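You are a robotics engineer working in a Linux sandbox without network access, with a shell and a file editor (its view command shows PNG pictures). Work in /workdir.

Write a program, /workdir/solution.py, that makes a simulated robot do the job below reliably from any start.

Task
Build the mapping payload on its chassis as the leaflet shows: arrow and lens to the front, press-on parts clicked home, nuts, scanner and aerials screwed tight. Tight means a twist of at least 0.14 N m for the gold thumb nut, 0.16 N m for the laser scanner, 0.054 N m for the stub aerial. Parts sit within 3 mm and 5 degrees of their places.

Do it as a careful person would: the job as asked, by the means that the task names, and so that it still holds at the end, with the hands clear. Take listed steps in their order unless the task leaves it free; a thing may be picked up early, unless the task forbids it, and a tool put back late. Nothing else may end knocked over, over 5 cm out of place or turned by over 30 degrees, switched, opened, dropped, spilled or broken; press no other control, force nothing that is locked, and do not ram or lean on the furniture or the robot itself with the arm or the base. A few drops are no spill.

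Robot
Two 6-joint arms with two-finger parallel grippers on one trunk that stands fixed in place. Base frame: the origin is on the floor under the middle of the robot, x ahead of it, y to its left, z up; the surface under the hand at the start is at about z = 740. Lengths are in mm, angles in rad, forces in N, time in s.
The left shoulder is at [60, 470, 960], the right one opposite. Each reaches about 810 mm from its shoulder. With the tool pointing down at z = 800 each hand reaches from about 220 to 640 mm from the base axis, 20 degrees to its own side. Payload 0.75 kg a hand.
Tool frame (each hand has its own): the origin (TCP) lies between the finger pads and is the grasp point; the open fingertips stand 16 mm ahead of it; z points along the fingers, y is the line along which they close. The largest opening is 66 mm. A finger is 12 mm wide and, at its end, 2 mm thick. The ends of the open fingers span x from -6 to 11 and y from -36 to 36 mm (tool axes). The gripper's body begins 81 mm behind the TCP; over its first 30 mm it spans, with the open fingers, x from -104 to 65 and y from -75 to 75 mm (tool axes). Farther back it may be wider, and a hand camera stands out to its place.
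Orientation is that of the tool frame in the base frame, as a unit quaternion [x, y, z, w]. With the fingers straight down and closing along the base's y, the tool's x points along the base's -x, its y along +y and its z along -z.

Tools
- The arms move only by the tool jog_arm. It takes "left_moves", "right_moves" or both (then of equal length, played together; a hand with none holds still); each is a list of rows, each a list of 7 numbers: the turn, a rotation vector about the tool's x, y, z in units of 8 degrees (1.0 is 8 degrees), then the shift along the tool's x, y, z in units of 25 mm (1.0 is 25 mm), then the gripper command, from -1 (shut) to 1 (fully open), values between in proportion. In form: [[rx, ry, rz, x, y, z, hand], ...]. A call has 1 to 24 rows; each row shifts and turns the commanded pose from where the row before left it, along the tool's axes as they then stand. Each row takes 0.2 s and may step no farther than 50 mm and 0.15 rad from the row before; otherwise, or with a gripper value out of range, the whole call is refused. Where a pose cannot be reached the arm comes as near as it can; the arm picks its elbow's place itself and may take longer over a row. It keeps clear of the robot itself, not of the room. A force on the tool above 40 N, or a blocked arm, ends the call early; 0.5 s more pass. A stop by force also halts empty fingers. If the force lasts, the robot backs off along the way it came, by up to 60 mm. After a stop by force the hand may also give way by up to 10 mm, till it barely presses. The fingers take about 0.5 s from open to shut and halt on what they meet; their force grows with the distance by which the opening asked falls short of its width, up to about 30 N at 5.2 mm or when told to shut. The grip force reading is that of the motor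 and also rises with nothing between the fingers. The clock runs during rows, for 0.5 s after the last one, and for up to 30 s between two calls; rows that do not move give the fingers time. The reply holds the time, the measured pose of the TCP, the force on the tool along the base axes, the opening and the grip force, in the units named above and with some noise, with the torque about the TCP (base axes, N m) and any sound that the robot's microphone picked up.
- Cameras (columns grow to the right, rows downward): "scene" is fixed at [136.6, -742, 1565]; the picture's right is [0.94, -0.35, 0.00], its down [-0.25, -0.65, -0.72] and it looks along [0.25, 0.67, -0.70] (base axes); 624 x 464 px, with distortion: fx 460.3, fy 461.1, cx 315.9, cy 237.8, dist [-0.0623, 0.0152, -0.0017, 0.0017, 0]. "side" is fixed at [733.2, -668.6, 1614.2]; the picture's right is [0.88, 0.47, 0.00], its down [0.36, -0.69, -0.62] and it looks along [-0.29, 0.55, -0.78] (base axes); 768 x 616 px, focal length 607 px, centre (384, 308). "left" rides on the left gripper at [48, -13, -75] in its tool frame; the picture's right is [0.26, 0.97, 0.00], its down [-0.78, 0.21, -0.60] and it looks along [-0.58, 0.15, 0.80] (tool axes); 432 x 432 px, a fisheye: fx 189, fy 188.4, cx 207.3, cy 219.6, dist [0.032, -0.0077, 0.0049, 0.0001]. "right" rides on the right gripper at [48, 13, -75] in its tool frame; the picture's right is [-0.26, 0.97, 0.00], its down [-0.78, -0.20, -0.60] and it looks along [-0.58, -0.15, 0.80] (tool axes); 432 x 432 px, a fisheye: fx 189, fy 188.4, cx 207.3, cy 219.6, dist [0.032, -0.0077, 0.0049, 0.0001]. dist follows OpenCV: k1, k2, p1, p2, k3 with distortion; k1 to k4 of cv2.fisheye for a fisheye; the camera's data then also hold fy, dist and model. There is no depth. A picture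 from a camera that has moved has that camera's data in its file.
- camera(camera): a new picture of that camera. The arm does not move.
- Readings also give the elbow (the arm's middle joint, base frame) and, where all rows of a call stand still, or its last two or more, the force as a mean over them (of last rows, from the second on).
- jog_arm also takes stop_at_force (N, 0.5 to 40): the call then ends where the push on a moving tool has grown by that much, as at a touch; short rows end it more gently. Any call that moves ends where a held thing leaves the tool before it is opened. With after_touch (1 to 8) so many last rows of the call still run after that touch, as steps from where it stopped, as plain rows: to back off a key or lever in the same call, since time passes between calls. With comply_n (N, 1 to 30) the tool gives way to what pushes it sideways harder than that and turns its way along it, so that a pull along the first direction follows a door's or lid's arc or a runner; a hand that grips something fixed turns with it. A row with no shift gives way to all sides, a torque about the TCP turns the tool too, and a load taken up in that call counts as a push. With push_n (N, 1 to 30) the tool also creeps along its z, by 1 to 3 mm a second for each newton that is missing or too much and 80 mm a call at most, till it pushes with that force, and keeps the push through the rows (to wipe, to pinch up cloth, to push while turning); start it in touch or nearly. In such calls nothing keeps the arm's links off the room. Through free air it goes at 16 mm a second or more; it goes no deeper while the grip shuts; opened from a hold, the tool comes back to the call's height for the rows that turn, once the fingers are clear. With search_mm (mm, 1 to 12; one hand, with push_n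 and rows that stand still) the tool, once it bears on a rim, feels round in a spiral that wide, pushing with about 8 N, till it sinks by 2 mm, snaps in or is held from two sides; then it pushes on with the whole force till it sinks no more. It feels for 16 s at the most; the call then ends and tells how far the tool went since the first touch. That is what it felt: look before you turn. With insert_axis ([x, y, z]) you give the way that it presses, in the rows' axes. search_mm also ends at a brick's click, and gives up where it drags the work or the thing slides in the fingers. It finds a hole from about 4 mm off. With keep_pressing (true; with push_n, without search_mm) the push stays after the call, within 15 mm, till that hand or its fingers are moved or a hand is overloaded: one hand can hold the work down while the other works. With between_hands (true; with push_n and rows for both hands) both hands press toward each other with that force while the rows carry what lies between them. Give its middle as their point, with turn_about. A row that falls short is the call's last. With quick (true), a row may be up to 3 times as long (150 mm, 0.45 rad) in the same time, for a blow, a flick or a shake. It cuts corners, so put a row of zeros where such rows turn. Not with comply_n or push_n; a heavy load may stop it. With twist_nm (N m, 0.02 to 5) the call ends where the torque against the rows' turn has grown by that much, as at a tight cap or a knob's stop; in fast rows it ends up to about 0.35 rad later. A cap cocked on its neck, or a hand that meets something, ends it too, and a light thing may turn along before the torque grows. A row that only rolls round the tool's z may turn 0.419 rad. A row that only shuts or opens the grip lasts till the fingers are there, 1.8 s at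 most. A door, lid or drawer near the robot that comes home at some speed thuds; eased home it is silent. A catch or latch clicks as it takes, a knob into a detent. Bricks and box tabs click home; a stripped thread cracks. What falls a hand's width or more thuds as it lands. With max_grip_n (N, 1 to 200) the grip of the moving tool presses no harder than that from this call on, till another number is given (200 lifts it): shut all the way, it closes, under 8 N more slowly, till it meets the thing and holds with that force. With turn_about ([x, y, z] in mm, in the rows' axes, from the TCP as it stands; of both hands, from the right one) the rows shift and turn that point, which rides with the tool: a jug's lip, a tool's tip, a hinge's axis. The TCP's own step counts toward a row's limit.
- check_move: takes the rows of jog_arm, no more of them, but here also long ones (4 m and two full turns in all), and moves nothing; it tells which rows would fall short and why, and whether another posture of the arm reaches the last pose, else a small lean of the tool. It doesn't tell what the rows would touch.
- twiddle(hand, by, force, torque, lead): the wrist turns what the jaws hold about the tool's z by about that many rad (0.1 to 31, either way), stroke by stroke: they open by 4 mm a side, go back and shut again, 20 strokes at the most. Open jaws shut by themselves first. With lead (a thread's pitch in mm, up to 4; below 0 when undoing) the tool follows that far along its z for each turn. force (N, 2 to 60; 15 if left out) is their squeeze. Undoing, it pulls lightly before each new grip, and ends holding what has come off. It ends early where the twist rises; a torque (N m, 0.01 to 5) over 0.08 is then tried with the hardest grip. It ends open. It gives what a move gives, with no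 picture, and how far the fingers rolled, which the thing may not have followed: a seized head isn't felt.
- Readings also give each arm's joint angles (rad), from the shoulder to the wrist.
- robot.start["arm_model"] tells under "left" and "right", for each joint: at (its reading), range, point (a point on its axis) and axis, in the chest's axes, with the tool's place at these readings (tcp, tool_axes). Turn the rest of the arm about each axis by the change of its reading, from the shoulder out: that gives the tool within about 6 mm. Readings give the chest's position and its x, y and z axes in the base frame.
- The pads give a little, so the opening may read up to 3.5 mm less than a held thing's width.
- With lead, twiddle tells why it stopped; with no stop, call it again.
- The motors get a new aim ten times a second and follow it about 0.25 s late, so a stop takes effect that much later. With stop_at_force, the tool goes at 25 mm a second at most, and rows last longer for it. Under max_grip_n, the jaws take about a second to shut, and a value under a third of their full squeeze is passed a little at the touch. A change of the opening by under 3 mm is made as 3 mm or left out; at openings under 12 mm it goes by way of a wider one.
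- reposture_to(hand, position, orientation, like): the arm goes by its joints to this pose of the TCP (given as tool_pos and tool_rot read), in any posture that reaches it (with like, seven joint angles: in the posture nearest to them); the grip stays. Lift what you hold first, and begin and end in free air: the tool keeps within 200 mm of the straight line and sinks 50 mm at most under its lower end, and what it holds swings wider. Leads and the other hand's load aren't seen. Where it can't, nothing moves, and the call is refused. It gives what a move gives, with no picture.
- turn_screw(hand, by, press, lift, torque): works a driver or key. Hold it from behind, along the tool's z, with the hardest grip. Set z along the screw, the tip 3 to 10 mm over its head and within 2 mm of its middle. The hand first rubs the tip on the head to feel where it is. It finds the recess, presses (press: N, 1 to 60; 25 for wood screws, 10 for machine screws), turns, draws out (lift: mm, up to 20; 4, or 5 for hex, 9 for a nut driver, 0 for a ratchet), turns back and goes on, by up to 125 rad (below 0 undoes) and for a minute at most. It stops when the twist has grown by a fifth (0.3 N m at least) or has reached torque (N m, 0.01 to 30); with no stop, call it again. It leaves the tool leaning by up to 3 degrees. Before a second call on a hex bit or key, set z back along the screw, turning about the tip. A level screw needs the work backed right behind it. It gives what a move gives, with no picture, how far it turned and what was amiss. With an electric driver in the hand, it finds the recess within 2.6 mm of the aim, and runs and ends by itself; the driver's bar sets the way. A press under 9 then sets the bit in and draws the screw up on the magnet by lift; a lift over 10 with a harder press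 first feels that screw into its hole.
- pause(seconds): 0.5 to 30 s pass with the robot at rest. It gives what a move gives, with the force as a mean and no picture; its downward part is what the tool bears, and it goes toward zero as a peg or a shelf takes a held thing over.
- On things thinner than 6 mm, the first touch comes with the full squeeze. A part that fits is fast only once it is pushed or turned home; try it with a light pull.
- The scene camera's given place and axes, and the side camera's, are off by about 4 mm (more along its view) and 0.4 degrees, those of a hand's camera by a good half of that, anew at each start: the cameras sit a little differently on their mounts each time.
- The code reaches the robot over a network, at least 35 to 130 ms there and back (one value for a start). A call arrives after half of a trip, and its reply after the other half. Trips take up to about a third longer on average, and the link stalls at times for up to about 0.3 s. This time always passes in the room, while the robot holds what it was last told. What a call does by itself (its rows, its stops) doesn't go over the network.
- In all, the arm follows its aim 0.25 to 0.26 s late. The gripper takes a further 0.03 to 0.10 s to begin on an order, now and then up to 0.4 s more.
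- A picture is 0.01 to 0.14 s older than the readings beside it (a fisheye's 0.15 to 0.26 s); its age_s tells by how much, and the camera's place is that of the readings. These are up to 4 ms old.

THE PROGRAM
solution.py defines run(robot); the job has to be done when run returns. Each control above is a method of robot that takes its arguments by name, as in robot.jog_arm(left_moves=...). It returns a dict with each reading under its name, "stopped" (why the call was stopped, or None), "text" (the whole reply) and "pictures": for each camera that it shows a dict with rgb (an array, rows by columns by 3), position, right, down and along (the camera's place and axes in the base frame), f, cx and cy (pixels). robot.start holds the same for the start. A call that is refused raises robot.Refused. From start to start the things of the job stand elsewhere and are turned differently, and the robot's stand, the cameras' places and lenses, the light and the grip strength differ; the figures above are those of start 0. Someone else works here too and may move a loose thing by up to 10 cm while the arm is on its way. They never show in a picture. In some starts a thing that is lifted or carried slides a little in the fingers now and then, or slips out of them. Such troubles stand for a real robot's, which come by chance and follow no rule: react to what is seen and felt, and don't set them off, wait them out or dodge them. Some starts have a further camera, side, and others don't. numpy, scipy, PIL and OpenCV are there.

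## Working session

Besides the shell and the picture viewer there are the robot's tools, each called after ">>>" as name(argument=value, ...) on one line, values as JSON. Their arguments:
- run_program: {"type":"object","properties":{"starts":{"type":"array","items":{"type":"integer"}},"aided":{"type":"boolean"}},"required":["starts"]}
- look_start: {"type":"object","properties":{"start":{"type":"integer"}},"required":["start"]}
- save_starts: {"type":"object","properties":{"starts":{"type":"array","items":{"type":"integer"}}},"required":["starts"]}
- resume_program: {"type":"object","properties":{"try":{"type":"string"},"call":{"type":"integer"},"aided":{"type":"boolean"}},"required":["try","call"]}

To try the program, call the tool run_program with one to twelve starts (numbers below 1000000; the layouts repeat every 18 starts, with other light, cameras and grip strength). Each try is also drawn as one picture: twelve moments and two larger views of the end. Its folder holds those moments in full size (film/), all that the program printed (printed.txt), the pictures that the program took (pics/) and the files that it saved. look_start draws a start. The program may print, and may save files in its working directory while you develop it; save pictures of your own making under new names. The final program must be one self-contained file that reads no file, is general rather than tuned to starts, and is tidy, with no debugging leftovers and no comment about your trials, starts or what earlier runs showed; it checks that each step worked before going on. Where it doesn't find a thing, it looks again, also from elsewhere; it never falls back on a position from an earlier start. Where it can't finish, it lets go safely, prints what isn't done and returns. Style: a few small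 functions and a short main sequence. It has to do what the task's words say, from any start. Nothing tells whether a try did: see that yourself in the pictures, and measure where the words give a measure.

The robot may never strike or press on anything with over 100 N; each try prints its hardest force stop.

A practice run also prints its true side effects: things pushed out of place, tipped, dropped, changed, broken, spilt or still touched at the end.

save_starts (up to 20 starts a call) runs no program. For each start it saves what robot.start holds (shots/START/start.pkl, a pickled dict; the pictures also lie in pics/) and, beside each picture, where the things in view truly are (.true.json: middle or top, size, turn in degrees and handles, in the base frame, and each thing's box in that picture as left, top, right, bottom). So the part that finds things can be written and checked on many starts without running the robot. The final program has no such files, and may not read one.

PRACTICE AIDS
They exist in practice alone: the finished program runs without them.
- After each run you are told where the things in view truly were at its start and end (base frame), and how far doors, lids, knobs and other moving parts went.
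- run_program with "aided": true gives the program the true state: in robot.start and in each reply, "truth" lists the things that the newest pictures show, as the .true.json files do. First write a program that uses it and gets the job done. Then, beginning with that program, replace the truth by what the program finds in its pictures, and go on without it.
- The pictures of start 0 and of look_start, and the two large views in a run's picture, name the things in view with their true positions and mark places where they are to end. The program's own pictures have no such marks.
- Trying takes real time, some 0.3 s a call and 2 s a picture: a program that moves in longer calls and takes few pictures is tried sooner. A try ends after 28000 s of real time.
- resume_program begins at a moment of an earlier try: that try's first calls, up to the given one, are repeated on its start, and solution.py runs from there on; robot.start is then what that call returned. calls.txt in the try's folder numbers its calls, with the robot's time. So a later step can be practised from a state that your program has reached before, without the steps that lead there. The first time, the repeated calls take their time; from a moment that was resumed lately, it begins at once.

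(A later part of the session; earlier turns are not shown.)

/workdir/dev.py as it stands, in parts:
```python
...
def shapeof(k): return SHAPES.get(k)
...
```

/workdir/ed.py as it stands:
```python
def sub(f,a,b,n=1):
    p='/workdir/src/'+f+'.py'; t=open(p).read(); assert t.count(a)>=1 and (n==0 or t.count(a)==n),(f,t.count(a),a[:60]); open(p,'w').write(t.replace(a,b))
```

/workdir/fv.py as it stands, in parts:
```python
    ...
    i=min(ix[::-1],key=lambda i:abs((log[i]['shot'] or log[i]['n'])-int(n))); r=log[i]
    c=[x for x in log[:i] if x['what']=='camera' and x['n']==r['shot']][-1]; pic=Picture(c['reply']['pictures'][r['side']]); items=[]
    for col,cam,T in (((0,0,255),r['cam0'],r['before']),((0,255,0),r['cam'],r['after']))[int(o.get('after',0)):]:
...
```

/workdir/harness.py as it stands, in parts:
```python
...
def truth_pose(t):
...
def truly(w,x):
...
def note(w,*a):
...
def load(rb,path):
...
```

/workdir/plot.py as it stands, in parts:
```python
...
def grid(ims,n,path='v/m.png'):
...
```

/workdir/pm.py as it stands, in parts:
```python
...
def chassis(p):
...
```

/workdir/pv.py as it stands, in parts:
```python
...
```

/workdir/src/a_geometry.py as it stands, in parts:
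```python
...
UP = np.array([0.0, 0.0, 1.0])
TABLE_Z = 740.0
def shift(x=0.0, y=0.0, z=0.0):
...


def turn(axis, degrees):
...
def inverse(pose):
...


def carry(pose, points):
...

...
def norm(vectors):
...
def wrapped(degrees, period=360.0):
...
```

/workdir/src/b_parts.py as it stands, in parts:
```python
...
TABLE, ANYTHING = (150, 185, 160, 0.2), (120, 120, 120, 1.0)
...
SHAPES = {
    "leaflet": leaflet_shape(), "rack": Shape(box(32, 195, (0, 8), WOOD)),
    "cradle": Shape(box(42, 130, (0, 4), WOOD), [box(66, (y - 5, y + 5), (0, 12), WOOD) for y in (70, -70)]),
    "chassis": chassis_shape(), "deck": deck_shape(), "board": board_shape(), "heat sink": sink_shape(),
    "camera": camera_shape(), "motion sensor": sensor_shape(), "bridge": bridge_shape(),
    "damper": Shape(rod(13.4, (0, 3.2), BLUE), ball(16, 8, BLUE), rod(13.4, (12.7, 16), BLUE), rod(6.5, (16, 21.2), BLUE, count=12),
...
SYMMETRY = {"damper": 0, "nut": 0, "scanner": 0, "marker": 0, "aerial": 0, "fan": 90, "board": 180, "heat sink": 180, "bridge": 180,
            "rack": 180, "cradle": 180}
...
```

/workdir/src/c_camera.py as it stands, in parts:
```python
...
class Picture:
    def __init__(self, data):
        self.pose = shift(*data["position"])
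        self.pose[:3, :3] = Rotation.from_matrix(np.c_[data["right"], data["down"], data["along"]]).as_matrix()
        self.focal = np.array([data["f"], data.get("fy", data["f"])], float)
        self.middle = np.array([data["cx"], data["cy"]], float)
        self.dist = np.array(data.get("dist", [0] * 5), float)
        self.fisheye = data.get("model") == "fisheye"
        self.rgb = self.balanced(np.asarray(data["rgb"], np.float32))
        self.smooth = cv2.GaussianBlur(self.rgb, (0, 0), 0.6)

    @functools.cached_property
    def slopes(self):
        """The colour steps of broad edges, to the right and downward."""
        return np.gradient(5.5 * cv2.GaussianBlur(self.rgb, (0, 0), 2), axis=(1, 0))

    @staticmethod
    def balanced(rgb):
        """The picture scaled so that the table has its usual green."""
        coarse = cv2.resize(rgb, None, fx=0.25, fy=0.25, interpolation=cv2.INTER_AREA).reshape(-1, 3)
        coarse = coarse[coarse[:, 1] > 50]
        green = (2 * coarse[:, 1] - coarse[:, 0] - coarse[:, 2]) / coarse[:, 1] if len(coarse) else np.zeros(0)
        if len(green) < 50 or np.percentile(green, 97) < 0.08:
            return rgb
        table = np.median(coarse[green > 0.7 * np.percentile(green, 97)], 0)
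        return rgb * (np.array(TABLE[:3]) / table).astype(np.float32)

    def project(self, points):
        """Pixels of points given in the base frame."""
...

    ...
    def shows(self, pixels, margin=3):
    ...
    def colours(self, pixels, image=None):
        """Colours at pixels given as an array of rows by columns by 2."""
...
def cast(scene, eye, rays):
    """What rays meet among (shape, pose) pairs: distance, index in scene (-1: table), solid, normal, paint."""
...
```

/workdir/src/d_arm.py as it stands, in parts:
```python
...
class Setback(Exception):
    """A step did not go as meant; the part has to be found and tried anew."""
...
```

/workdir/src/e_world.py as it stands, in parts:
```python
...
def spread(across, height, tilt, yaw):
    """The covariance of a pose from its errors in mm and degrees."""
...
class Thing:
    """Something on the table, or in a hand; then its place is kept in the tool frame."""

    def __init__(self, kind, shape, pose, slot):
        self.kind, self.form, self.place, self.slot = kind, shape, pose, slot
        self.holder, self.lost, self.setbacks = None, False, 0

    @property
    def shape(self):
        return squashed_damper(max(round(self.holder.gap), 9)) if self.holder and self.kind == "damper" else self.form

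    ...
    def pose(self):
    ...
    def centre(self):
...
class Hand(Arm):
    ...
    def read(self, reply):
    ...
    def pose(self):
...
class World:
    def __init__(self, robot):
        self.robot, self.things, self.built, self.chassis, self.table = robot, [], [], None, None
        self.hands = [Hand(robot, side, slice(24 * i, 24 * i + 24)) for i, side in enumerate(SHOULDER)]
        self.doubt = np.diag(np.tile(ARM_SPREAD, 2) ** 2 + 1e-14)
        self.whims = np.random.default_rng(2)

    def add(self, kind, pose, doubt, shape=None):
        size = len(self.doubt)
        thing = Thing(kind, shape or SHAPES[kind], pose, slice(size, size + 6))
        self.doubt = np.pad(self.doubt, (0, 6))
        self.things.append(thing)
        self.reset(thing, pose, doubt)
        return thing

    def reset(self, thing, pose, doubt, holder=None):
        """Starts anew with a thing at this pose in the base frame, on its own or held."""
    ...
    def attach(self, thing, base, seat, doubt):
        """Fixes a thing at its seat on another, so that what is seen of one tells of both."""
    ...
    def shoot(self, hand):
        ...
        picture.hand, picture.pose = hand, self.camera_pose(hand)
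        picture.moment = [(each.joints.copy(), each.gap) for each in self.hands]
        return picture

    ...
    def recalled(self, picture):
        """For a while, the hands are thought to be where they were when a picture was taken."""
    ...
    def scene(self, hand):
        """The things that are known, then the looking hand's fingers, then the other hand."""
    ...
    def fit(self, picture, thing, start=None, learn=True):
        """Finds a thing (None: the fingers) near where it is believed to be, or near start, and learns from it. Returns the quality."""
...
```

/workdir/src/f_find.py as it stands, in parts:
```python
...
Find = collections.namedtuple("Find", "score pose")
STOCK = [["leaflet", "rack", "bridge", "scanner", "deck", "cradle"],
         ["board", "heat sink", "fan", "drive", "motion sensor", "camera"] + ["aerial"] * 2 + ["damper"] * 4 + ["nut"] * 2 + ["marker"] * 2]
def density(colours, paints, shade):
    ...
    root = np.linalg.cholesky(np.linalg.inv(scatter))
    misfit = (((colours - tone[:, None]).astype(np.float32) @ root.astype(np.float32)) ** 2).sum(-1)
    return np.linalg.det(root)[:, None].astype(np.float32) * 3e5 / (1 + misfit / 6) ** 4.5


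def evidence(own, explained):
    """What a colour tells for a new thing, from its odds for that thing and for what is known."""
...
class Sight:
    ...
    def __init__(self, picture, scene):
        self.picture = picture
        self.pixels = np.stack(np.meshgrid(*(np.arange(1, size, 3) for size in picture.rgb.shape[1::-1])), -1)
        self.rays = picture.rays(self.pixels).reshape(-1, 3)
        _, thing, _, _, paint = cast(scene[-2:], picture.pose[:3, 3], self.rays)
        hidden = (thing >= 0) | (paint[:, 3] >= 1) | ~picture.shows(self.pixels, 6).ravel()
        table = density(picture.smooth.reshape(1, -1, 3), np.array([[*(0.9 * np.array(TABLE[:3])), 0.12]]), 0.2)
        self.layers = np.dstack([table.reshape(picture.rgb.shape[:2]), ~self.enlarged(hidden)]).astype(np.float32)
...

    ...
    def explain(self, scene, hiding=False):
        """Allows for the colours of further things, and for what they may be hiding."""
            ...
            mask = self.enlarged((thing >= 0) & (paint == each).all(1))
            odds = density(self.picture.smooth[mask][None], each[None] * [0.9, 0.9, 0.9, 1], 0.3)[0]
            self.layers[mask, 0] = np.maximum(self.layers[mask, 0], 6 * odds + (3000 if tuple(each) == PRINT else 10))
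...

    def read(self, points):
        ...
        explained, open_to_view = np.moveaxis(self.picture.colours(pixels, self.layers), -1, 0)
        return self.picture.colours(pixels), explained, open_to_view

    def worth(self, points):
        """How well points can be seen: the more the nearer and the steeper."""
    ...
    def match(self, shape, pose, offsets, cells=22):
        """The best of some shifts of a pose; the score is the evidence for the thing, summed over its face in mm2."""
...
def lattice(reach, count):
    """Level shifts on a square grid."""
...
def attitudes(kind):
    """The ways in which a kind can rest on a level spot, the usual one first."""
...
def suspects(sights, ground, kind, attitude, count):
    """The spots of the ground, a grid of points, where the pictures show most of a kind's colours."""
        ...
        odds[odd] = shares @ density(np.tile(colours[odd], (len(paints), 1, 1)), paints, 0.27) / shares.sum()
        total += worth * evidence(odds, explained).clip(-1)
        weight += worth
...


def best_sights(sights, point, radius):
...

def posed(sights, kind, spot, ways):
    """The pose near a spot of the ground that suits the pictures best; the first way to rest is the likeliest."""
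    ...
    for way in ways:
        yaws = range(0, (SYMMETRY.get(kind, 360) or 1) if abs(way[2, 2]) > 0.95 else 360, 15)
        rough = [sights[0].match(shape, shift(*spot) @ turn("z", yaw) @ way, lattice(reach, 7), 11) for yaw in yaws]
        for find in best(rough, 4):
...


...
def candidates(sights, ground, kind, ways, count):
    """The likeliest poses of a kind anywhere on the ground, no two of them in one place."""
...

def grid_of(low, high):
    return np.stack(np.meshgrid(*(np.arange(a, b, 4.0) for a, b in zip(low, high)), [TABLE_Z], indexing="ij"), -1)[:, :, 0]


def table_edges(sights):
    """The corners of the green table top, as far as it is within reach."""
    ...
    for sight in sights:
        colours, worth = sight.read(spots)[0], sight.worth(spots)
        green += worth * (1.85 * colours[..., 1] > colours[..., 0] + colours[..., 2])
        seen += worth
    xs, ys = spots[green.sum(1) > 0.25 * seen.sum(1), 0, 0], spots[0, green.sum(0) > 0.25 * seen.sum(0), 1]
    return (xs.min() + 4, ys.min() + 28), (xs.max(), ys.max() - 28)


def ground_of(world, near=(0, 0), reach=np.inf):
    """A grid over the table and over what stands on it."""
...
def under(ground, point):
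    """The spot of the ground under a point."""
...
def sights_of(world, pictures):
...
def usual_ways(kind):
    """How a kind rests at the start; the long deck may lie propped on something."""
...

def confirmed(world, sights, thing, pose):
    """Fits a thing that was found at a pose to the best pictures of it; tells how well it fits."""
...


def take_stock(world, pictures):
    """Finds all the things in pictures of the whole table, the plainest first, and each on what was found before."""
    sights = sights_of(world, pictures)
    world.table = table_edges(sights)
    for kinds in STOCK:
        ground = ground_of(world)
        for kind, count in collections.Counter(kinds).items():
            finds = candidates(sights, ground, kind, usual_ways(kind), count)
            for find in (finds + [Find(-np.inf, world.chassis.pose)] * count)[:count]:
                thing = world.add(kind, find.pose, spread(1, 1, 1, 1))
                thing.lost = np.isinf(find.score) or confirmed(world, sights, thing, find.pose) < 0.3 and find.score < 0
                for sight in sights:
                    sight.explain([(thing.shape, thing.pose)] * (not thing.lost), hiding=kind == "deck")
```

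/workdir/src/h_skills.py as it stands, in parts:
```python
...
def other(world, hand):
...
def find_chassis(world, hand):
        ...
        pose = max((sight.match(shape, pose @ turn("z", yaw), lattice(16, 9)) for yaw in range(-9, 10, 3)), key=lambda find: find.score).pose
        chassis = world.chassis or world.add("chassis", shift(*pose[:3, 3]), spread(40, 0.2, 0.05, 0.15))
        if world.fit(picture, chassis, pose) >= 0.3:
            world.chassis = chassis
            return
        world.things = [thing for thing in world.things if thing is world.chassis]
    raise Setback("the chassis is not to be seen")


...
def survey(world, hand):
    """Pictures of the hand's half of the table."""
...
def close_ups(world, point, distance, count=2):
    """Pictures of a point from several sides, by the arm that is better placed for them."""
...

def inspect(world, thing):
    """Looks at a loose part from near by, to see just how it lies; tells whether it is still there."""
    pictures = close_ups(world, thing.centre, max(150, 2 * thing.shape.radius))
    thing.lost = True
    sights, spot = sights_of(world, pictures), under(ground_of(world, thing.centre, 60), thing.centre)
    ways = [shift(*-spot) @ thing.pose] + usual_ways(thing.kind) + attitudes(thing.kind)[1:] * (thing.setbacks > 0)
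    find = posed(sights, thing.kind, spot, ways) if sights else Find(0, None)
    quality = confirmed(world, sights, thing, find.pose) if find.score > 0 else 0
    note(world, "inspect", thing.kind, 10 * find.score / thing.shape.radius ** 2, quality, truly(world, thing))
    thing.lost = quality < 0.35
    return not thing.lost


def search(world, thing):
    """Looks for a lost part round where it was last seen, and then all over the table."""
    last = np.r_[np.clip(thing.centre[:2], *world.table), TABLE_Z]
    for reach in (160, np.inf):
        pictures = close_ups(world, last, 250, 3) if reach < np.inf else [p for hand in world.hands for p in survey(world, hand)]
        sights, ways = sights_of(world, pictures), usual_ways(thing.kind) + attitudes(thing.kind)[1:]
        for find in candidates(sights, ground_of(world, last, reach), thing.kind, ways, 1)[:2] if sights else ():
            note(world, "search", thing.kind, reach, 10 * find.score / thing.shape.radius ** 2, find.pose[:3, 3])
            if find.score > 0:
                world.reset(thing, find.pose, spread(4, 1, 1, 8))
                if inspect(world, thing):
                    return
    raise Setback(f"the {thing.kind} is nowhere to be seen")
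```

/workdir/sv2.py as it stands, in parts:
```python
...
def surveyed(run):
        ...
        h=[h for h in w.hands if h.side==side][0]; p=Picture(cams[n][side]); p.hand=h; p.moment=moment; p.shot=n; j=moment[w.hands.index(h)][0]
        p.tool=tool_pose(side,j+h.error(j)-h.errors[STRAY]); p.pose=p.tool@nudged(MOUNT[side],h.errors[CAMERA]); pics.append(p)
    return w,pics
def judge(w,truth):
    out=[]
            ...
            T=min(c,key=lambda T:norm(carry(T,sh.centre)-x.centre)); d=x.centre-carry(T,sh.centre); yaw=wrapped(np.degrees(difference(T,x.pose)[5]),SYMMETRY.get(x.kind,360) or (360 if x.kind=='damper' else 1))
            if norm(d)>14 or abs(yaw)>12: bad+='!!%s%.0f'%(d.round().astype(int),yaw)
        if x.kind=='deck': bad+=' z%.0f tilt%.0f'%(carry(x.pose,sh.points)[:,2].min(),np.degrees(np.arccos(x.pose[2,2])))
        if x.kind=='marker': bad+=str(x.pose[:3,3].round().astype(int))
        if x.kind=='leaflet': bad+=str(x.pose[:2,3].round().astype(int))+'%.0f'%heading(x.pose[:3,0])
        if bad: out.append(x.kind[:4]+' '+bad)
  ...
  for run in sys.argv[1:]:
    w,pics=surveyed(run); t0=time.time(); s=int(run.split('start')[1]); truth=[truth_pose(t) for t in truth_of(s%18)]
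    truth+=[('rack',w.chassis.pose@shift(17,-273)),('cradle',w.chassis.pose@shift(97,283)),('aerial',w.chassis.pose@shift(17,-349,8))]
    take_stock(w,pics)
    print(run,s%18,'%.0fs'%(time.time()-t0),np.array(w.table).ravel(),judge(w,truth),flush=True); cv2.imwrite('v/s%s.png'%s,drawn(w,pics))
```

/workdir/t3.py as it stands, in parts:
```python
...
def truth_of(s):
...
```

```bash
cd /workdir; cp -r src src_029; python3 - <<'EOF'
from ed import sub
sub('c_camera','''        self.rgb = self.balanced(np.asarray(data["rgb"], np.float32))
        self.smooth = cv2.GaussianBlur(self.rgb, (0, 0), 0.6)
''','''        self.rgb = np.asarray(data["rgb"], np.float32)
''')
t=open('src/c_camera.py').read(); a=t.index('    @staticmethod\n    def balanced'); b=t.index('    def project')
t=t[:a]+'''    def grid(self, step):
        """Every so many pixels: where they are, and their directions."""
        pixels = np.stack(np.meshgrid(*(np.arange((step - 1) / 2, size, step) for size in self.rgb.shape[1::-1])), -1)
        return pixels, self.rays(pixels).reshape(-1, 3)

    def bare_table(self, colours, scene):
        """Which of the colours of a coarse grid are those of the table, be it green or glaring white."""
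        pixels, rays = self.grid(6)
        red, green, blue = np.moveaxis(colours, -1, 0)
        bare = (cast(scene, self.pose[:3, 3], rays)[4] == TABLE).all(1).reshape(green.shape) & self.shows(pixels, 6) & (green > 30)
        if bare.sum() < 30:
            return green > np.median(green)
        tint = (2 * green - red - blue) / (green + 30)
        table = bare & (tint >= 0.6 * np.percentile(tint[bare], 85))
        table |= bare & (green > 248) & (np.percentile(green[table], 90) > 240)
        return table & (green > 0.4 * np.median(green[table]))

    def balance(self, scene):
        """Scales the picture so that the table has its usual green: on the whole (smooth), and in each place (even)."""
        coarse = cv2.resize(self.rgb, None, fx=1 / 6, fy=1 / 6, interpolation=cv2.INTER_AREA)
        table = self.bare_table(coarse, scene)
        gain = (np.array(TABLE[:3]) / np.percentile(coarse[table], 55, axis=0)).astype(np.float32)
        known = np.dstack([coarse * gain, table]) * cv2.erode(table.astype(np.float32), np.ones((2, 2)))[..., None]
        light = sum(share * cv2.GaussianBlur(known, (0, 0), width) for share, width in ((1, 1.3), (0.2, 4), (0.02, 14))) + 1e-3 * np.array([*TABLE[:3], 1])
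        light = cv2.resize((light[..., :3] / light[..., 3:] / TABLE[:3]).astype(np.float32), self.rgb.shape[1::-1])
        self.rgb = self.rgb * gain
        self.smooth = cv2.GaussianBlur(self.rgb, (0, 0), 0.6)
        self.even, self.table = self.smooth / light, cv2.resize(table.astype(np.float32), self.rgb.shape[1::-1])

'''+t[b:]
open('src/c_camera.py','w').write(t)
sub('e_world','''        picture.moment = [''','''        picture.balance(self.scene(hand))
        picture.moment = [''')
sub('f_find','''        self.pixels = np.stack(np.meshgrid(*(np.arange(1, size, 3) for size in picture.rgb.shape[1::-1])), -1)
        self.rays = picture.rays(self.pixels).reshape(-1, 3)
''','''        self.pixels, self.rays = picture.grid(3)
''')
sub('f_find','''picture.smooth.reshape(1, -1, 3), np.array([[*(0.9 * np.array(TABLE[:3])), 0.12]]), 0.2)''','''picture.even.reshape(1, -1, 3), np.array([[*(0.95 * np.array(TABLE[:3])), 0.08]]), 0.2)''')
sub('f_find','self.picture.smooth[mask]','self.picture.even[mask]')
sub('f_find','return self.picture.colours(pixels), explained','return self.picture.colours(pixels, self.picture.even), explained')
sub('f_find','''        colours, worth = sight.read(spots)[0], sight.worth(spots)
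        green += worth * (1.85 * colours[..., 1] > colours[..., 0] + colours[..., 2])
''','''        worth = sight.worth(spots)
        green += worth * sight.picture.colours(sight.picture.project(spots), sight.picture.table)
''')
sub('f_find','''green.sum(1) > 0.25 * seen.sum(1), 0, 0], spots[0, green.sum(0) > 0.25 * seen.sum(0), 1]''','''green.sum(1) > 0.3 * seen.sum(1), 0, 0], spots[0, green.sum(0) > 0.45 * seen.sum(0), 1]''')
t=open('sv2.py').read()
t=t.replace("pics.append(p)\n    return w,pics","""pics.append(p)
        with w.recalled(p): p.balance(w.scene(h))
    return w,pics""")
t=t.replace("t0=time.time(); s=","t0=time.time(); s=").replace("""    print(run,s%18,'%.0fs'%(time.time()-t0),np.array(w.table).ravel(),judge""","""    print(s,'L%d'%(s%18),np.int32(np.array(w.table).ravel()),judge""")
open('sv2.py','w').write(t)
t=open('dev.py').read().replace("pic=Picture(c['reply']['pictures'][r['side']])","pic=Picture(c['reply']['pictures'][r['side']]); pic.balance([(shapeof(k),p) for k,p in r['things']])"); open('dev.py','w').write(t)
EOF
grep -n "Picture(" pv.py fv.py
cat > svall.sh <<'EOF'
#!/bin/bash
ls -d runs/032_* runs/029_* | sed 's#runs/##' | xargs -P2 -n4 python3 sv2.py 2>&1 | sort -k2.2n
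EOF
chmod +x svall.sh; time ./svall.sh
```

```text
pv.py:6:    c=min(cams,key=lambda r:abs(r['n']-int(n))); side=c['args']['camera']; p=Picture(c['reply']['pictures'][side])
fv.py:9:    c=[x for x in log[:i] if x['what']=='camera' and x['n']==r['shot']][-1]; pic=Picture(c['reply']['pictures'][r['side']]); items=[]
11 L11 [ 198 -600  858  472] leaf [ 703 -221]4; deck  z742 tilt4; nut LOST!![ 19 240   0]0; mark [ 324 -157  740]; mark [ 634 -204  740]
13 L13 [ 198 -600  858  568] leaf [ 684 -114]-6; deck  z751 tilt1; crad LOST!![ -98 -283    0]0; mark [623 -80 740]; mark [ 370 -558  740]
16 L16 [ 214 -600  858  568] leaf [805 -45]-9; deck  z741 tilt7; moti !![ 2 -4  0]179; mark [ 282 -182  740]; mark [400 -30 740]
17 L17 [ 214 -600  858  572] leaf [730 -19]1; deck  z746 tilt10; crad LOST!![ -75 -535    0]-0; mark [418 -33 740]; mark [ 308 -368  740]
18 L0 [ 198 -600  858  600] leaf [754 -10]-4; deck  z740 tilt18; mark [ 316 -276  740]; mark [ 370 -225  740]
19 L1 [ 198 -600  858  568] leaf [739  -2]-5; deck !![-3  1  1]177 z748 tilt2; damp !![-9 -2  0]175; mark [ 297 -103  740]; mark [ 626 -228  740]
2 L2 [ 198 -600  858  568] leaf [678   1]0; rack !![ 74 569   0]2; deck  z741 tilt4; crad !![ -73 -577    0]-0; mark [330 -86 740]; mark [ 318 -495  740]
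21 L3 [ 210 -600  858  600] leaf [803  32]-3; rack !![ 72 580   0]-1; deck  z739 tilt20; crad !![ -74 -580    0]0; nut !![190 476  18]-0; mark [ 462 -185  740]; mark [477  45 748]
22 L4 [ 198 -600  858  600] leaf [765 -48]-2; rack !![ 73 581   0]-0; deck  z740 tilt4; crad LOST!![ -97 -283    0]0; mark [ 362 -154  740]; mark [ 287 -202  740]
24 L6 [ 198 -600  858  600] leaf [681  31]0; deck  z740 tilt0; crad LOST!![69 58  0]-0; damp !![-9 -3  0]-176; nut !![102 573   0]-0; mark [ 476 -444  740]; mark [601 -80 740]
25 L7 [ 198 -564  858  600] leaf [696 140]4; deck  z740 tilt21; mark [ 264 -168  740]; mark [ 337 -351  740]
30 L12 [ 198 -600  858  600] leaf [934 -43]-176; rack !![ 73 579   0]-1; deck  z744 tilt3; crad !![ -72 -579    0]-0; damp !![-4 -3  0]-172; mark [ 661 -158  740]; mark [644 -77 740]
32 L14 [ 198 -600  858  600] leaf [ 731 -126]-1; deck  z741 tilt4; damp !![-9 -3  0]178; mark [ 443 -231  740]; mark [ 437 -186  740]
33 L15 [ 198 -600  858  572] leaf [667 -16]-0; rack !![ 72 538   0]0; deck  z741 tilt0; damp !![-9  4  0]-179; mark [ 572 -119  740]; mark [ 577 -409  740]
35 L17 [ 214 -600  858  568] leaf [728 -22]1; deck  z751 tilt1; crad !![ -73 -535    0]0; damp !![-4 -1  0]180; mark [417 -34 740]; mark [ 307 -369  740]
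4 L4 [ 198 -600  858  600] leaf [749 -50]-3; rack !![ 74 580   0]-1; deck  z741 tilt4; crad LOST!![ -76 -600    0]-0; mark [ 360 -155  740]; mark [ 289 -204  740]
41 L5 [ 198 -600  858  568] leaf [ 615 -104]1; deck  z740 tilt2; damp !![-10  -3   0]175; mark [569  29 740]; mark [ 564 -318  740]
46 L10 [ 218 -600  858  600] leaf [774  24]-5; deck  z739 tilt6; mark [ 698 -331  740]; mark [ 610 -390  740]
5 L5 [ 198 -600  858  568] leaf [ 616 -105]1; deck  z740 tilt2; damp !![-9 -4  0]-179; mark [569  28 740]; mark [ 563 -320  740]
8 L8 [ 198 -568  858  600] leaf [694 110]3; deck  z750 tilt4; mark [600  20 740]; mark [276 -32 740]
9 L9 [ 198 -572  858  600] leaf [735  38]-3; rack LOST!![-16 273   0]-0; scan !![131 706   0]0; deck  z753 tilt0; crad LOST!![ -98 -283    0]-0; moti !![ 3 -3  0]-180; came !![  66 -310    0]123; damp !![ 0 -3  0]-177; mark [384  32 740]; mark [ 491 -355  740]
real	2m45.965s
user	4m43.454s
sys	0m3.112s
```

```bash
cd /workdir; python3 - <<'EOF'
from ed import sub
sub('f_find','''STOCK = [["leaflet", "rack", "bridge", "scanner", "deck", "cradle"],''','''FIXTURES = {"rack": shift(17, -273), "cradle": shift(97, 283)}
STOCK = [["leaflet", "bridge", "deck", "scanner"],''')
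sub('f_find','''        yaws = range(0, (SYMMETRY.get(kind, 360) or 1) if abs(way[2, 2]) > 0.95 else 360, 15)
''','''        period = (SYMMETRY.get(kind, 360) or 1) if abs(way[2, 2]) > 0.95 else 360
        yaws = range(-20, 21, 5) if kind == "leaflet" else range(0, period, 15)
''')
sub('f_find','''    sights = sights_of(world, pictures)
    world.table = table_edges(sights)
''','''    for kind, place in FIXTURES.items():
        world.attach(world.add(kind, place, spread(1, 1, 1, 1)), world.chassis, place, spread(1, 0.2, 0.1, 0.3))
    sights = sights_of(world, pictures)
    world.table = table_edges(sights)
''')
t=open('fv.py').read().replace("pic=Picture(c['reply']['pictures'][r['side']]);","pic=Picture(c['reply']['pictures'][r['side']]); pic.balance([(shapeof(k),p) for k,p in r['things']]);"); open('fv.py','w').write(t)
t=open('pv.py').read().replace("p=Picture(c['reply']['pictures'][side])","p=Picture(c['reply']['pictures'][side]); p.balance([])"); open('pv.py','w').write(t)
t=open('sv2.py').read()
t=t.replace("if norm(d)>14 or abs(yaw)>12:","if norm(d)>14 or abs(wrapped(yaw,180))>12:")
t=t.replace("        if x.kind=='deck': bad+=' z%.0f tilt%.0f'%(carry(x.pose,sh.points)[:,2].min(),np.degrees(np.arccos(x.pose[2,2])))\n","")
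open('sv2.py','w').write(t)
EOF
cat > q2.py <<'EOF'
from sv2 import *
for run in sys.argv[1:]:
    w,pics=surveyed(run); out=[]
    for k,off in FIXTURES.items():
        x=w.add(k,w.chassis.pose@off,spread(4,.3,.2,1)); q=[]
        for s in best_sights(sights_of(w,pics),x.centre,50):
            with w.recalled(s.picture): q.append(w.fit(s.picture,x))
        out+=[k,(inverse(w.chassis.pose)@x.pose)[:3,3],np.array(q)]
    print(run,*out)
EOF
python3 q2.py 032_start19 032_start22 032_start30 032_start33 032_start46 029_start11
```

```text
032_start19 rack [  16.41 -274.91   -0.02] [0.45 0.39 0.55] cradle [ 97.52 283.96  -0.31] [0.54 0.54 0.59]
032_start22 rack [  17.45 -274.49   -0.06] [0.69 0.68 0.65] cradle [ 98.15 284.12  -0.29] [0.48 0.46 0.45]
032_start30 rack [  17.52 -274.38    0.01] [0.46 0.57 0.46] cradle [ 98.54 284.26  -0.33] [0.46 0.48 0.47]
032_start33 rack [  17.53 -274.6    -0.12] [0.36 0.39 0.47] cradle [ 96.55 284.74  -0.34] [0.56 0.55 0.6 ]
032_start46 rack [  18.21 -274.98   -0.08] [0.74 0.71 0.74] cradle [ 98.74 283.76  -0.22] [0.4  0.37 0.41]
029_start11 rack [  17.17 -274.26    0.09] [0.62 0.73 0.68] cradle [ 97.1  284.97  -0.3 ] [0.45 0.43 0.51]
```

```bash
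cd /workdir; python3 - <<'EOF'
from ed import sub
sub('f_find','shift(17, -273), "cradle": shift(97, 283)','shift(17.3, -274.6), "cradle": shift(97.8, 284.3)')
EOF
time ./svall.sh
```

```text
11 L11 [ 198 -600  858  472] leaf [ 703 -228]4; nut LOST!![ 19 240   0]0; mark [ 324 -157  740]; mark [ 634 -204  740]
13 L13 [ 198 -600  858  568] leaf [ 684 -114]-6; mark [623 -80 740]; mark [ 370 -558  740]
16 L16 [ 214 -600  858  568] leaf [786 -45]-9; mark [ 281 -182  740]; mark [399 -30 740]
17 L17 [ 214 -600  858  572] leaf [729 -19]-0; mark [418 -33 740]; mark [ 308 -368  740]
18 L0 [ 198 -600  858  600] leaf [754  -9]-4; mark [ 316 -276  740]; mark [ 369 -225  740]
19 L1 [ 198 -600  858  568] leaf [740  -4]-4; mark [ 297 -103  740]; mark [ 626 -228  740]
2 L2 [ 198 -600  858  568] leaf [678  -4]0; mark [330 -86 740]; mark [ 318 -495  740]
21 L3 [ 210 -600  858  600] leaf [800  35]-3; deck !![ -8   2 -11]1; mark [ 462 -185  740]; mark [477  45 748]
22 L4 [ 198 -600  858  600] leaf [765 -53]-2; mark [ 362 -155  740]; mark [ 287 -203  740]
24 L6 [ 198 -600  858  600] leaf [683  31]1; mark [ 476 -443  740]; mark [601 -79 740]
25 L7 [ 198 -564  858  600] leaf [690 131]7; mark [ 264 -170  740]; mark [ 336 -352  740]
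30 L12 [ 198 -600  858  600] leaf [739 -56]5; mark [ 662 -156  740]; mark [645 -76 740]
32 L14 [ 198 -600  858  600] leaf [ 731 -127]-4; mark [ 443 -230  740]; mark [ 437 -186  740]
33 L15 [ 198 -600  858  572] leaf [667 -17]-0; mark [ 572 -120  740]; mark [ 576 -409  740]
35 L17 [ 214 -600  858  568] leaf [729 -17]1; mark [417 -34 740]; mark [ 307 -369  740]
4 L4 [ 198 -600  858  600] leaf [749 -50]-3; mark [ 359 -155  740]; mark [ 289 -203  740]
41 L5 [ 198 -600  858  568] leaf [ 615 -112]1; mark [568  29 740]; mark [ 564 -318  740]
46 L10 [ 218 -600  858  600] leaf [775  25]-5; mark [ 698 -331  740]; mark [ 610 -390  740]
5 L5 [ 198 -600  858  568] leaf [ 616 -105]1; mark [569  28 740]; mark [ 563 -320  740]
8 L8 [ 198 -568  858  600] leaf [694 110]3; mark [600  20 740]; mark [276 -32 740]
9 L9 [ 198 -572  858  600] leaf [735  38]-3; scan !![ -8 694   0]0; fan LOST!![   8 -701    0]25; came LOST!![  70 -307    0]100; mark [ 462 -368  740]; mark [384  32 740]
real	2m48.406s
user	4m47.408s
sys	0m3.321s
```

```bash
cd /workdir; python3 -c "
import cv2,numpy as np
f=lambda s:cv2.imread('v/s%d.png'%s)[20:,20:-20]
cv2.imwrite('v/m.png',np.vstack([np.hstack([f(9),f(11)]),np.hstack([f(46),f(21)])]))"
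```

```text
(no output)
```

View /workdir/v/m.png

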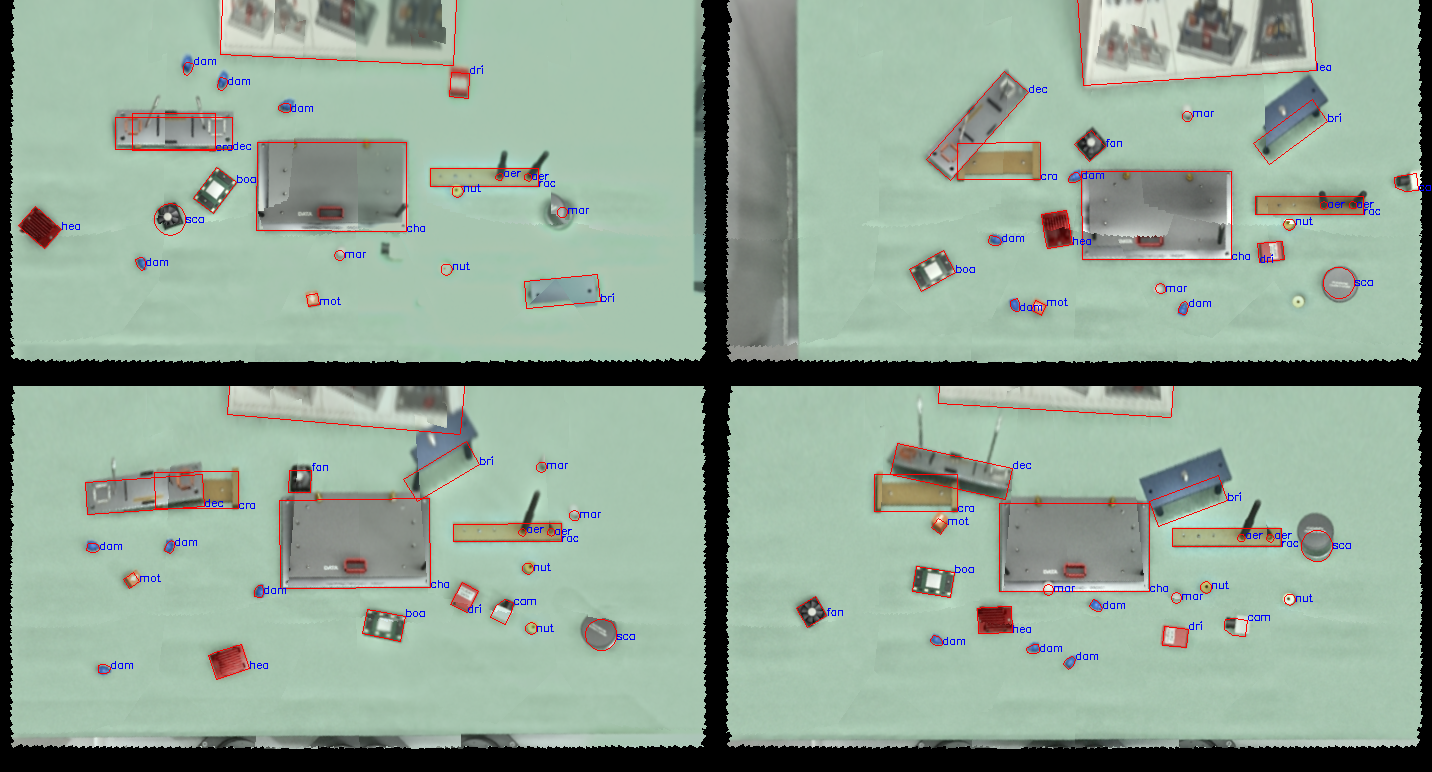

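```bash
cd /workdir; cat > sv3.py <<'EOF'
from sv2 import *
MARK={11:[(324,-157),(634,-204)],13:[(623,-80),(370,-558)],16:[(281,-182),(399,-30)],17:[(418,-33),(308,-368)],0:[(316,-276),(369,-225)],1:[(297,-103),(626,-228)],2:[(330,-86),(318,-495)],3:[(462,-185),(477,45)],4:[(360,-155),(288,-203)],6:[(476,-443),(601,-79)],7:[(264,-170),(336,-352)],12:[(662,-156),(645,-76)],14:[(443,-230),(437,-186)],15:[(572,-120),(576,-409)],5:[(568,29),(564,-318)],10:[(698,-331),(610,-390)],8:[(600,20),(276,-32)],9:[(384,32)]}
def truths(w,s):
    t=[truth_pose(t) for t in truth_of(s%18)]+[('aerial',w.chassis.pose@shift(17,-349,8))]+[('marker',shift(*m,740)) for m in MARK[s%18]]
    return t
if __name__=='__main__':
  for run in sys.argv[1:]:
    w,pics=surveyed(run); s=int(run.split('start')[1]); truth=truths(w,s); rows=[]
    for kind,place in FIXTURES.items(): w.attach(w.add(kind,place,spread(1,1,1,1)),w.chassis,place,spread(1,.2,.1,.3))
    sights=sights_of(w,pics); w.table=table_edges(sights)
    for kinds in STOCK:
        ground=ground_of(w)
        for kind,count in collections.Counter(kinds).items():
            finds=candidates(sights,ground,kind,usual_ways(kind),count+1); sh=SHAPES[kind]; good=[]
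            for i,f in enumerate(finds):
                ok=i==0 if kind=='leaflet' else any(k==kind and norm(carry(T,sh.centre)-carry(f.pose,sh.centre))<(25 if kind=='deck' else 13) for k,T in truth)
                kept=(w.doubt.copy(),[h.errors.copy() for h in w.hands],[t.place.copy() for t in w.things])
                x=w.add(kind,f.pose,spread(1,1,1,1)); q=confirmed(w,sights,x,f.pose); rows.append((s,kind,i,ok,f.score/sh.radius**2,q,x.centre.round()))
                w.things.pop(); w.doubt=kept[0]
                for h,e in zip(w.hands,kept[1]): h.errors=e; h.known=None
                for t,p in zip(w.things,kept[2]): t.place=p
                if ok: good.append(f)
            if len(good)<count: rows.append((s,kind,-1,True,0,0,0))
            for f in good[:count]:
                x=w.add(kind,f.pose,spread(1,1,1,1)); confirmed(w,sights,x,f.pose)
                for sight in sights: sight.explain([(x.shape,x.pose)],hiding=kind=='deck')
    pickle.dump(rows,open('v/rows%d.pkl'%s,'wb'))
EOF
cat > sv4.py <<'EOF'
import pickle,glob,numpy as np
rows=[r for f in glob.glob('v/rows*.pkl') for r in pickle.load(open(f,'rb'))]
print('missed',[(r[0],r[1]) for r in rows if r[2]<0])
for k in dict.fromkeys(r[1] for r in rows):
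    T=[r for r in rows if r[1]==k and r[3] and r[2]>=0]; F=[r for r in rows if r[1]==k and not r[3]]
    f=lambda L:' '.join('%d:%.1f/%.2f'%(r[0],r[4],r[5]) for r in L)
    print(k[:6],'T med %.1f/%.2f'%(np.median([r[4] for r in T]),np.median([r[5] for r in T])),'lowS',f(sorted(T,key=lambda r:r[4])[:3]),'lowQ',f(sorted(T,key=lambda r:r[5])[:3]),'| F hiS',f(sorted(F,key=lambda r:-r[4])[:3]),'hiQ',f(sorted(F,key=lambda r:-r[5])[:3]))
EOF
ls -d runs/032_* runs/029_* | sed 's#runs/##' | xargs -P2 -n4 python3 sv3.py; python3 sv4.py
```

```text
missed [(11, 'nut'), (9, 'marker')]
leafle T med 0.7/0.69 lowS 16:0.3/0.71 21:0.4/0.71 22:0.4/0.70 lowQ 25:1.0/0.63 5:1.2/0.64 30:0.6/0.64 | F hiS  hiQ 
bridge T med 2.5/0.67 lowS 9:-0.0/0.65 16:1.7/0.60 19:1.9/0.61 lowQ 30:3.1/0.58 13:2.9/0.59 32:2.9/0.59 | F hiS 33:-0.0/0.16 24:-0.0/0.29 24:-0.2/0.45 hiQ 4:-0.8/0.48 33:-0.6/0.47 16:-0.4/0.46
deck T med 1.1/0.62 lowS 21:0.5/0.42 19:0.6/0.64 16:0.9/0.62 lowQ 21:0.5/0.42 33:1.1/0.55 32:1.0/0.57 | F hiS 19:0.4/0.27 41:0.2/0.26 5:0.2/0.25 hiQ 32:-0.2/0.42 30:-0.2/0.38 33:0.1/0.37
scanne T med 5.1/0.56 lowS 9:-0.4/0.51 24:3.3/0.54 22:3.7/0.62 lowQ 9:-0.4/0.51 25:5.4/0.52 4:4.5/0.54 | F hiS 11:2.7/0.15 24:1.5/0.26 25:1.1/0.31 hiQ 41:-0.2/0.40 2:-0.4/0.40 35:0.1/0.38
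board T med 3.7/0.62 lowS 24:2.7/0.63 18:2.9/0.69 22:3.0/0.61 lowQ 5:3.5/0.56 16:3.5/0.58 19:3.4/0.58 | F hiS 24:1.5/0.26 5:1.3/0.26 35:1.2/0.27 hiQ 19:0.1/0.35 19:0.3/0.31 32:0.6/0.31
heat s T med 3.6/0.47 lowS 18:2.9/0.41 11:3.0/0.42 24:3.0/0.53 lowQ 18:2.9/0.41 16:3.6/0.42 11:3.0/0.42 | F hiS 2:-0.6/0.22 17:-0.7/0.26 16:-0.8/0.20 hiQ 33:-1.3/0.36 21:-1.1/0.29 19:-1.0/0.27
fan T med 6.4/0.70 lowS 33:4.0/0.79 8:5.2/0.74 46:5.3/0.66 lowQ 18:6.1/0.64 35:6.4/0.65 2:6.3/0.65 | F hiS 11:1.4/0.35 24:0.7/0.31 30:0.5/0.28 hiQ 9:-1.7/0.40 2:-1.6/0.39 46:0.1/0.38
drive T med 1.8/0.66 lowS 24:0.2/0.70 9:0.8/0.63 22:1.0/0.64 lowQ 2:1.8/0.60 35:1.8/0.62 32:2.2/0.63 | F hiS 41:-1.2/0.21 17:-1.2/0.18 5:-1.2/0.16 hiQ 24:-1.8/0.40 21:-1.5/0.27 33:-1.7/0.26
motion T med 1.8/0.69 lowS 22:-0.1/0.63 9:-0.0/0.72 35:0.7/0.64 lowQ 41:1.2/0.58 5:1.6/0.59 19:1.3/0.60 | F hiS 11:-0.3/0.10 13:-2.0/0.11 4:-2.0/0.16 hiQ 25:-2.6/0.25 8:-2.3/0.23 33:-2.0/0.22
camera T med 2.9/0.68 lowS 9:-0.4/0.47 46:1.7/0.68 22:2.1/0.68 lowQ 9:-0.4/0.47 2:3.1/0.59 19:3.2/0.60 | F hiS 11:0.3/0.24 35:0.3/0.24 32:0.2/0.26 hiQ 25:0.1/0.46 5:-0.8/0.43 16:-0.4/0.40
aerial T med 0.7/0.63 lowS 9:0.1/0.63 9:0.3/0.58 2:0.4/0.59 lowQ 2:0.5/0.57 9:0.3/0.58 18:0.7/0.59 | F hiS 16:0.2/0.25 16:0.2/0.31 21:0.2/0.31 hiQ 8:-0.1/0.51 25:-0.0/0.47 25:-0.1/0.46
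damper T med 2.5/0.63 lowS 22:0.6/0.67 22:0.7/0.68 22:1.0/0.61 lowQ 5:1.8/0.47 9:2.0/0.49 41:2.2/0.50 | F hiS  hiQ 
nut T med 1.8/0.69 lowS 9:-3.3/0.61 9:-2.5/0.67 24:-1.6/0.70 lowQ 25:-0.1/0.60 9:-3.3/0.61 2:3.4/0.63 | F hiS  hiQ 
marker T med 3.2/0.58 lowS 21:1.1/0.67 9:1.6/0.62 22:1.6/0.66 lowQ 32:3.6/0.46 2:3.9/0.48 4:2.3/0.49 | F hiS 16:2.6/0.25 16:2.6/0.31 16:2.6/0.20 hiQ 33:-0.3/0.68 5:0.6/0.67 4:-0.0/0.63
```

```bash
cd /workdir; python3 - <<'EOF'
from ed import sub
sub('f_find','''    misfit = (((colours - tone[:, None]).astype(np.float32) @ root.astype(np.float32)) ** 2).sum(-1)
    return np.linalg.det(root)[:, None].astype(np.float32) * 3e5 / (1 + misfit / 6) ** 4.5
''','''    misses = (colours - tone[:, None]).astype(np.float32) @ root.astype(np.float32)
    gleam = (150 * paints[:, 3:, None] * root.sum(1, keepdims=True)).astype(np.float32)
    plain, gleaming = ((1 + (each ** 2).sum(-1) / 6) ** -4.5 for each in (misses, misses - gleam))
    return np.linalg.det(root)[:, None].astype(np.float32) * (2.4e5 * plain + 0.6e5 * gleaming)
''')
sub('f_find','''evidence(odds, explained).clip(-1)''','''evidence(odds + 0.7, explained).clip(-1)''')
t=open('src/f_find.py').read(); a=t.index('def posed('); b=t.index('def grid_of')
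t=t[:a]+'''def posed(sights, kind, spot, way):
    """The few poses near a spot of the ground that suit the colours of the pictures best, for one way to rest."""
    shape = SHAPES[kind]
    sights = best_sights(sights, spot + 10 * UP, shape.radius)
    reach, finds = 5 + 0.3 * shape.radius, []
    period = (SYMMETRY.get(kind, 360) or 1) if abs(way[2, 2]) > 0.95 else 360
    yaws = range(-20, 21, 5) if kind == "leaflet" else range(0, period, 15)
    for find in best([sights[0].match(shape, shift(*spot) @ turn("z", yaw) @ way, lattice(reach, 7), 11) for yaw in yaws], 4):
        score, pose = sights[0].match(shape, find.pose, lattice(reach / 4, 5))
        finds.append(Find(np.mean([score] + [sight.match(shape, pose, lattice(3, 3)).score for sight in sights[1:]]), pose))
    return best(finds, 4)


def best(finds, count=1):
    return sorted(finds, key=lambda find: -find.score)[:count]


def fitted(world, sights, thing, pose, learn=True):
    """Fits a thing that was found at a pose to the edges in the best pictures of it; tells how well it fits."""
    propped = thing.kind == "deck" or carry(pose, thing.shape.points)[:, 2].min() > TABLE_Z + 1
    world.reset(thing, pose, spread(5, 4, 5, 7) if propped else spread(4, 0.5, 0.7, 8))
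    qualities = []
    for sight in best_sights(sights, thing.centre, thing.shape.radius):
        with world.recalled(sight.picture):
            qualities.append(world.fit(sight.picture, thing, learn=learn))
    thing.lost = not learn
    return (max(qualities) + np.mean(qualities)) / 2


def judged(world, sights, thing, spot, ways):
    """How a thing lies at a spot, if it is there at all; the score is by its edges and its colours.

    The first way to rest is the likeliest."""
    area, finds = thing.shape.radius ** 2, []
    for way in ways:
        rare = way[2, :3] @ ways[0][2, :3] < 0.8
        finds += [Find(0.1 * score / area - 0.08 * rare, pose) for score, pose in posed(sights, thing.kind, spot, way)[:2 if len(ways) > 1 else 3]]
    return best([Find(max(score, -0.15) + fitted(world, sights, thing, pose, False), pose) for score, pose in best(finds, 3 + len(ways))])[0]


def candidates(world, sights, ground, thing, ways, count):
    """The likeliest poses of a thing anywhere on the ground, no two of them in one place."""
    shape, chosen = thing.shape, []
    rough = [posed(sights, thing.kind, spot, ways[0])[0] for spot in suspects(sights, ground, thing.kind, ways[0], count + 8)]
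    spots = [under(ground, carry(find.pose, shape.centre)) for find in best(rough, count + 3)]
    for find in best([judged(world, sights, thing, spot, ways) for spot in spots], len(spots)):
        if find.score > SURE and all(norm(carry(find.pose, shape.centre) - carry(other.pose, shape.centre)) > 14 for other in chosen):
            chosen.append(find)
    return chosen


'''+t[b:]
a=t.index('def confirmed(')
t=t[:a]+'''def take_stock(world, pictures):
    """Finds all the things in pictures of the whole table, the plainest first, and each on what was found before."""
    for kind, place in FIXTURES.items():
        world.attach(world.add(kind), world.chassis, place, spread(1, 0.2, 0.1, 0.3))
    sights = sights_of(world, pictures)
    world.table = table_edges(sights)
    for kinds in STOCK:
        ground = ground_of(world)
        for kind, count in collections.Counter(kinds).items():
            things = [world.add(kind) for _ in range(count)]
            for thing, find in zip(things, candidates(world, sights, ground, things[0], usual_ways(kind), count)):
                note(world, "found", kind, find.score, find.pose[:3, 3])
                fitted(world, sights, thing, find.pose)
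                for sight in sights:
                    sight.explain([(thing.shape, thing.pose)], hiding=kind == "deck")
'''
t=t.replace('''FIXTURES =''','''SURE = 0.38
FIXTURES =''')
open('src/f_find.py','w').write(t)
sub('e_world','''    def __init__(self, kind, shape, pose, slot):
        self.kind, self.form, self.place, self.slot = kind, shape, pose, slot
        self.holder, self.lost, self.setbacks = None, False, 0
''','''    def __init__(self, kind, slot):
        self.kind, self.place, self.slot = kind, shift(400, 0, TABLE_Z), slot
        self.holder, self.lost, self.setbacks, self.turns = None, True, 0, 0.0
''')
sub('e_world','''self.kind == "damper" else self.form''','''self.kind == "damper" else SHAPES[self.kind]''')
sub('e_world','''    def add(self, kind, pose, doubt, shape=None):
        size = len(self.doubt)
        thing = Thing(kind, shape or SHAPES[kind], pose, slice(size, size + 6))
        self.doubt = np.pad(self.doubt, (0, 6))
        self.things.append(thing)
        self.reset(thing, pose, doubt)
        return thing
''','''    def add(self, kind):
        """A further thing, which has yet to be found."""
        self.things.append(Thing(kind, slice(len(self.doubt), len(self.doubt) + 6)))
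        self.doubt = np.pad(self.doubt, (0, 6))
        return self.things[-1]
''')
sub('e_world','''self.robot, self.things, self.built, self.chassis, self.table = robot, [], [], None, None''','''self.robot, self.things, self.built, self.table = robot, [], [], None''')
sub('e_world','''        self.whims = np.random.default_rng(2)
''','''        self.chassis, self.whims = self.add("chassis"), np.random.default_rng(2)
''')
sub('h_skills','''        chassis = world.chassis or world.add("chassis", shift(*pose[:3, 3]), spread(40, 0.2, 0.05, 0.15))
        if world.fit(picture, chassis, pose) >= 0.3:
            world.chassis = chassis
            return
        world.things = [thing for thing in world.things if thing is world.chassis]
''','''        unknown = world.chassis.lost
        if unknown:
            world.reset(world.chassis, shift(*pose[:3, 3]), spread(40, 0.2, 0.05, 0.15))
        if world.fit(picture, world.chassis, pose) >= 0.3:
            return
        world.chassis.lost = unknown
''')
t=open('src/h_skills.py').read(); a=t.index('def inspect(')
t=t[:a]+'''def inspect(world, thing):
    """Looks at a loose part from near by, to see just how it lies; tells whether it is still there."""
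    pictures = close_ups(world, thing.centre, max(150, 2 * thing.shape.radius))
    thing.lost = True
    sights, spot = sights_of(world, pictures), under(ground_of(world, thing.centre, 60), thing.centre)
    ways = [shift(*-spot) @ thing.pose] + usual_ways(thing.kind) + attitudes(thing.kind)[1:] * (thing.setbacks > 0)
    find = judged(world, sights, thing, spot, ways) if sights else Find(0, None)
    if find.score > SURE:
        fitted(world, sights, thing, find.pose)
    note(world, "inspect", thing.kind, find.score, truly(world, thing))
    return not thing.lost


def search(world, thing):
    """Looks for a lost part round where it was last seen, and then all over the table."""
    last = np.r_[np.clip(thing.centre[:2], *world.table), TABLE_Z]
    for reach in (160, np.inf):
        pictures = close_ups(world, last, 250, 3) if reach < np.inf else [p for hand in world.hands for p in survey(world, hand)]
        sights, ways = sights_of(world, pictures), usual_ways(thing.kind) + attitudes(thing.kind)[1:]
        for find in candidates(world, sights, ground_of(world, last, reach), thing, ways, 1)[:2] if sights else ():
            note(world, "search", thing.kind, reach, find.score, find.pose[:3, 3])
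            fitted(world, sights, thing, find.pose)
            if inspect(world, thing):
                return
    raise Setback(f"the {thing.kind} is nowhere to be seen")
'''
open('src/h_skills.py','w').write(t)
t=open('sv2.py').read()
t=t.replace("def judge(w,truth):","from sv3 import MARK\ndef judge(w,truth):").replace("        if x.kind=='marker': bad+=str(x.pose[:3,3].round().astype(int))\n","")
t=t.replace("    take_stock(w,pics)\n","    truth+=[('marker',shift(*m,740)) for m in MARK[s%18]]\n    take_stock(w,pics)\n").replace("print(s,'L%d'%(s%18),np.int32(np.array(w.table).ravel()),","print(s,'L%d'%(s%18),'%.0fs'%(time.time()-t0),")
m=[l for l in open('sv3.py') if l.startswith('MARK')][0]; t=t.replace("from sv3 import MARK\n",m)
open('sv2.py','w').write(t)
EOF
time ./svall.sh
```

```text
11 L11 43s leaf [ 704 -228]4; nut LOST!![-38 390   0]-0
13 L13 37s leaf [ 684 -114]-6
16 L16 33s leaf [788 -45]-9
17 L17 30s leaf [729 -19]-0
18 L0 32s leaf [756 -11]-4
19 L1 33s leaf [740  -4]-5
2 L2 46s leaf [677  -2]0
21 L3 34s leaf [801  35]-3
22 L4 34s leaf [764 -49]-2
24 L6 32s leaf [685  31]0
25 L7 32s leaf [698 134]6
30 L12 32s leaf [743 -61]5
32 L14 32s leaf [ 734 -125]-4
33 L15 29s leaf [666 -16]-0
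35 L17 34s leaf [734 -27]0
4 L4 40s leaf [764 -50]-2
41 L5 36s leaf [ 616 -104]1
46 L10 31s leaf [774  24]-5
5 L5 36s leaf [ 616 -114]1
8 L8 34s leaf [695 110]3
9 L9 26s leaf [737  39]-2; mark !![ -81 -146    0]0
real	6m56.410s
user	12m14.550s
sys	0m3.027s
```

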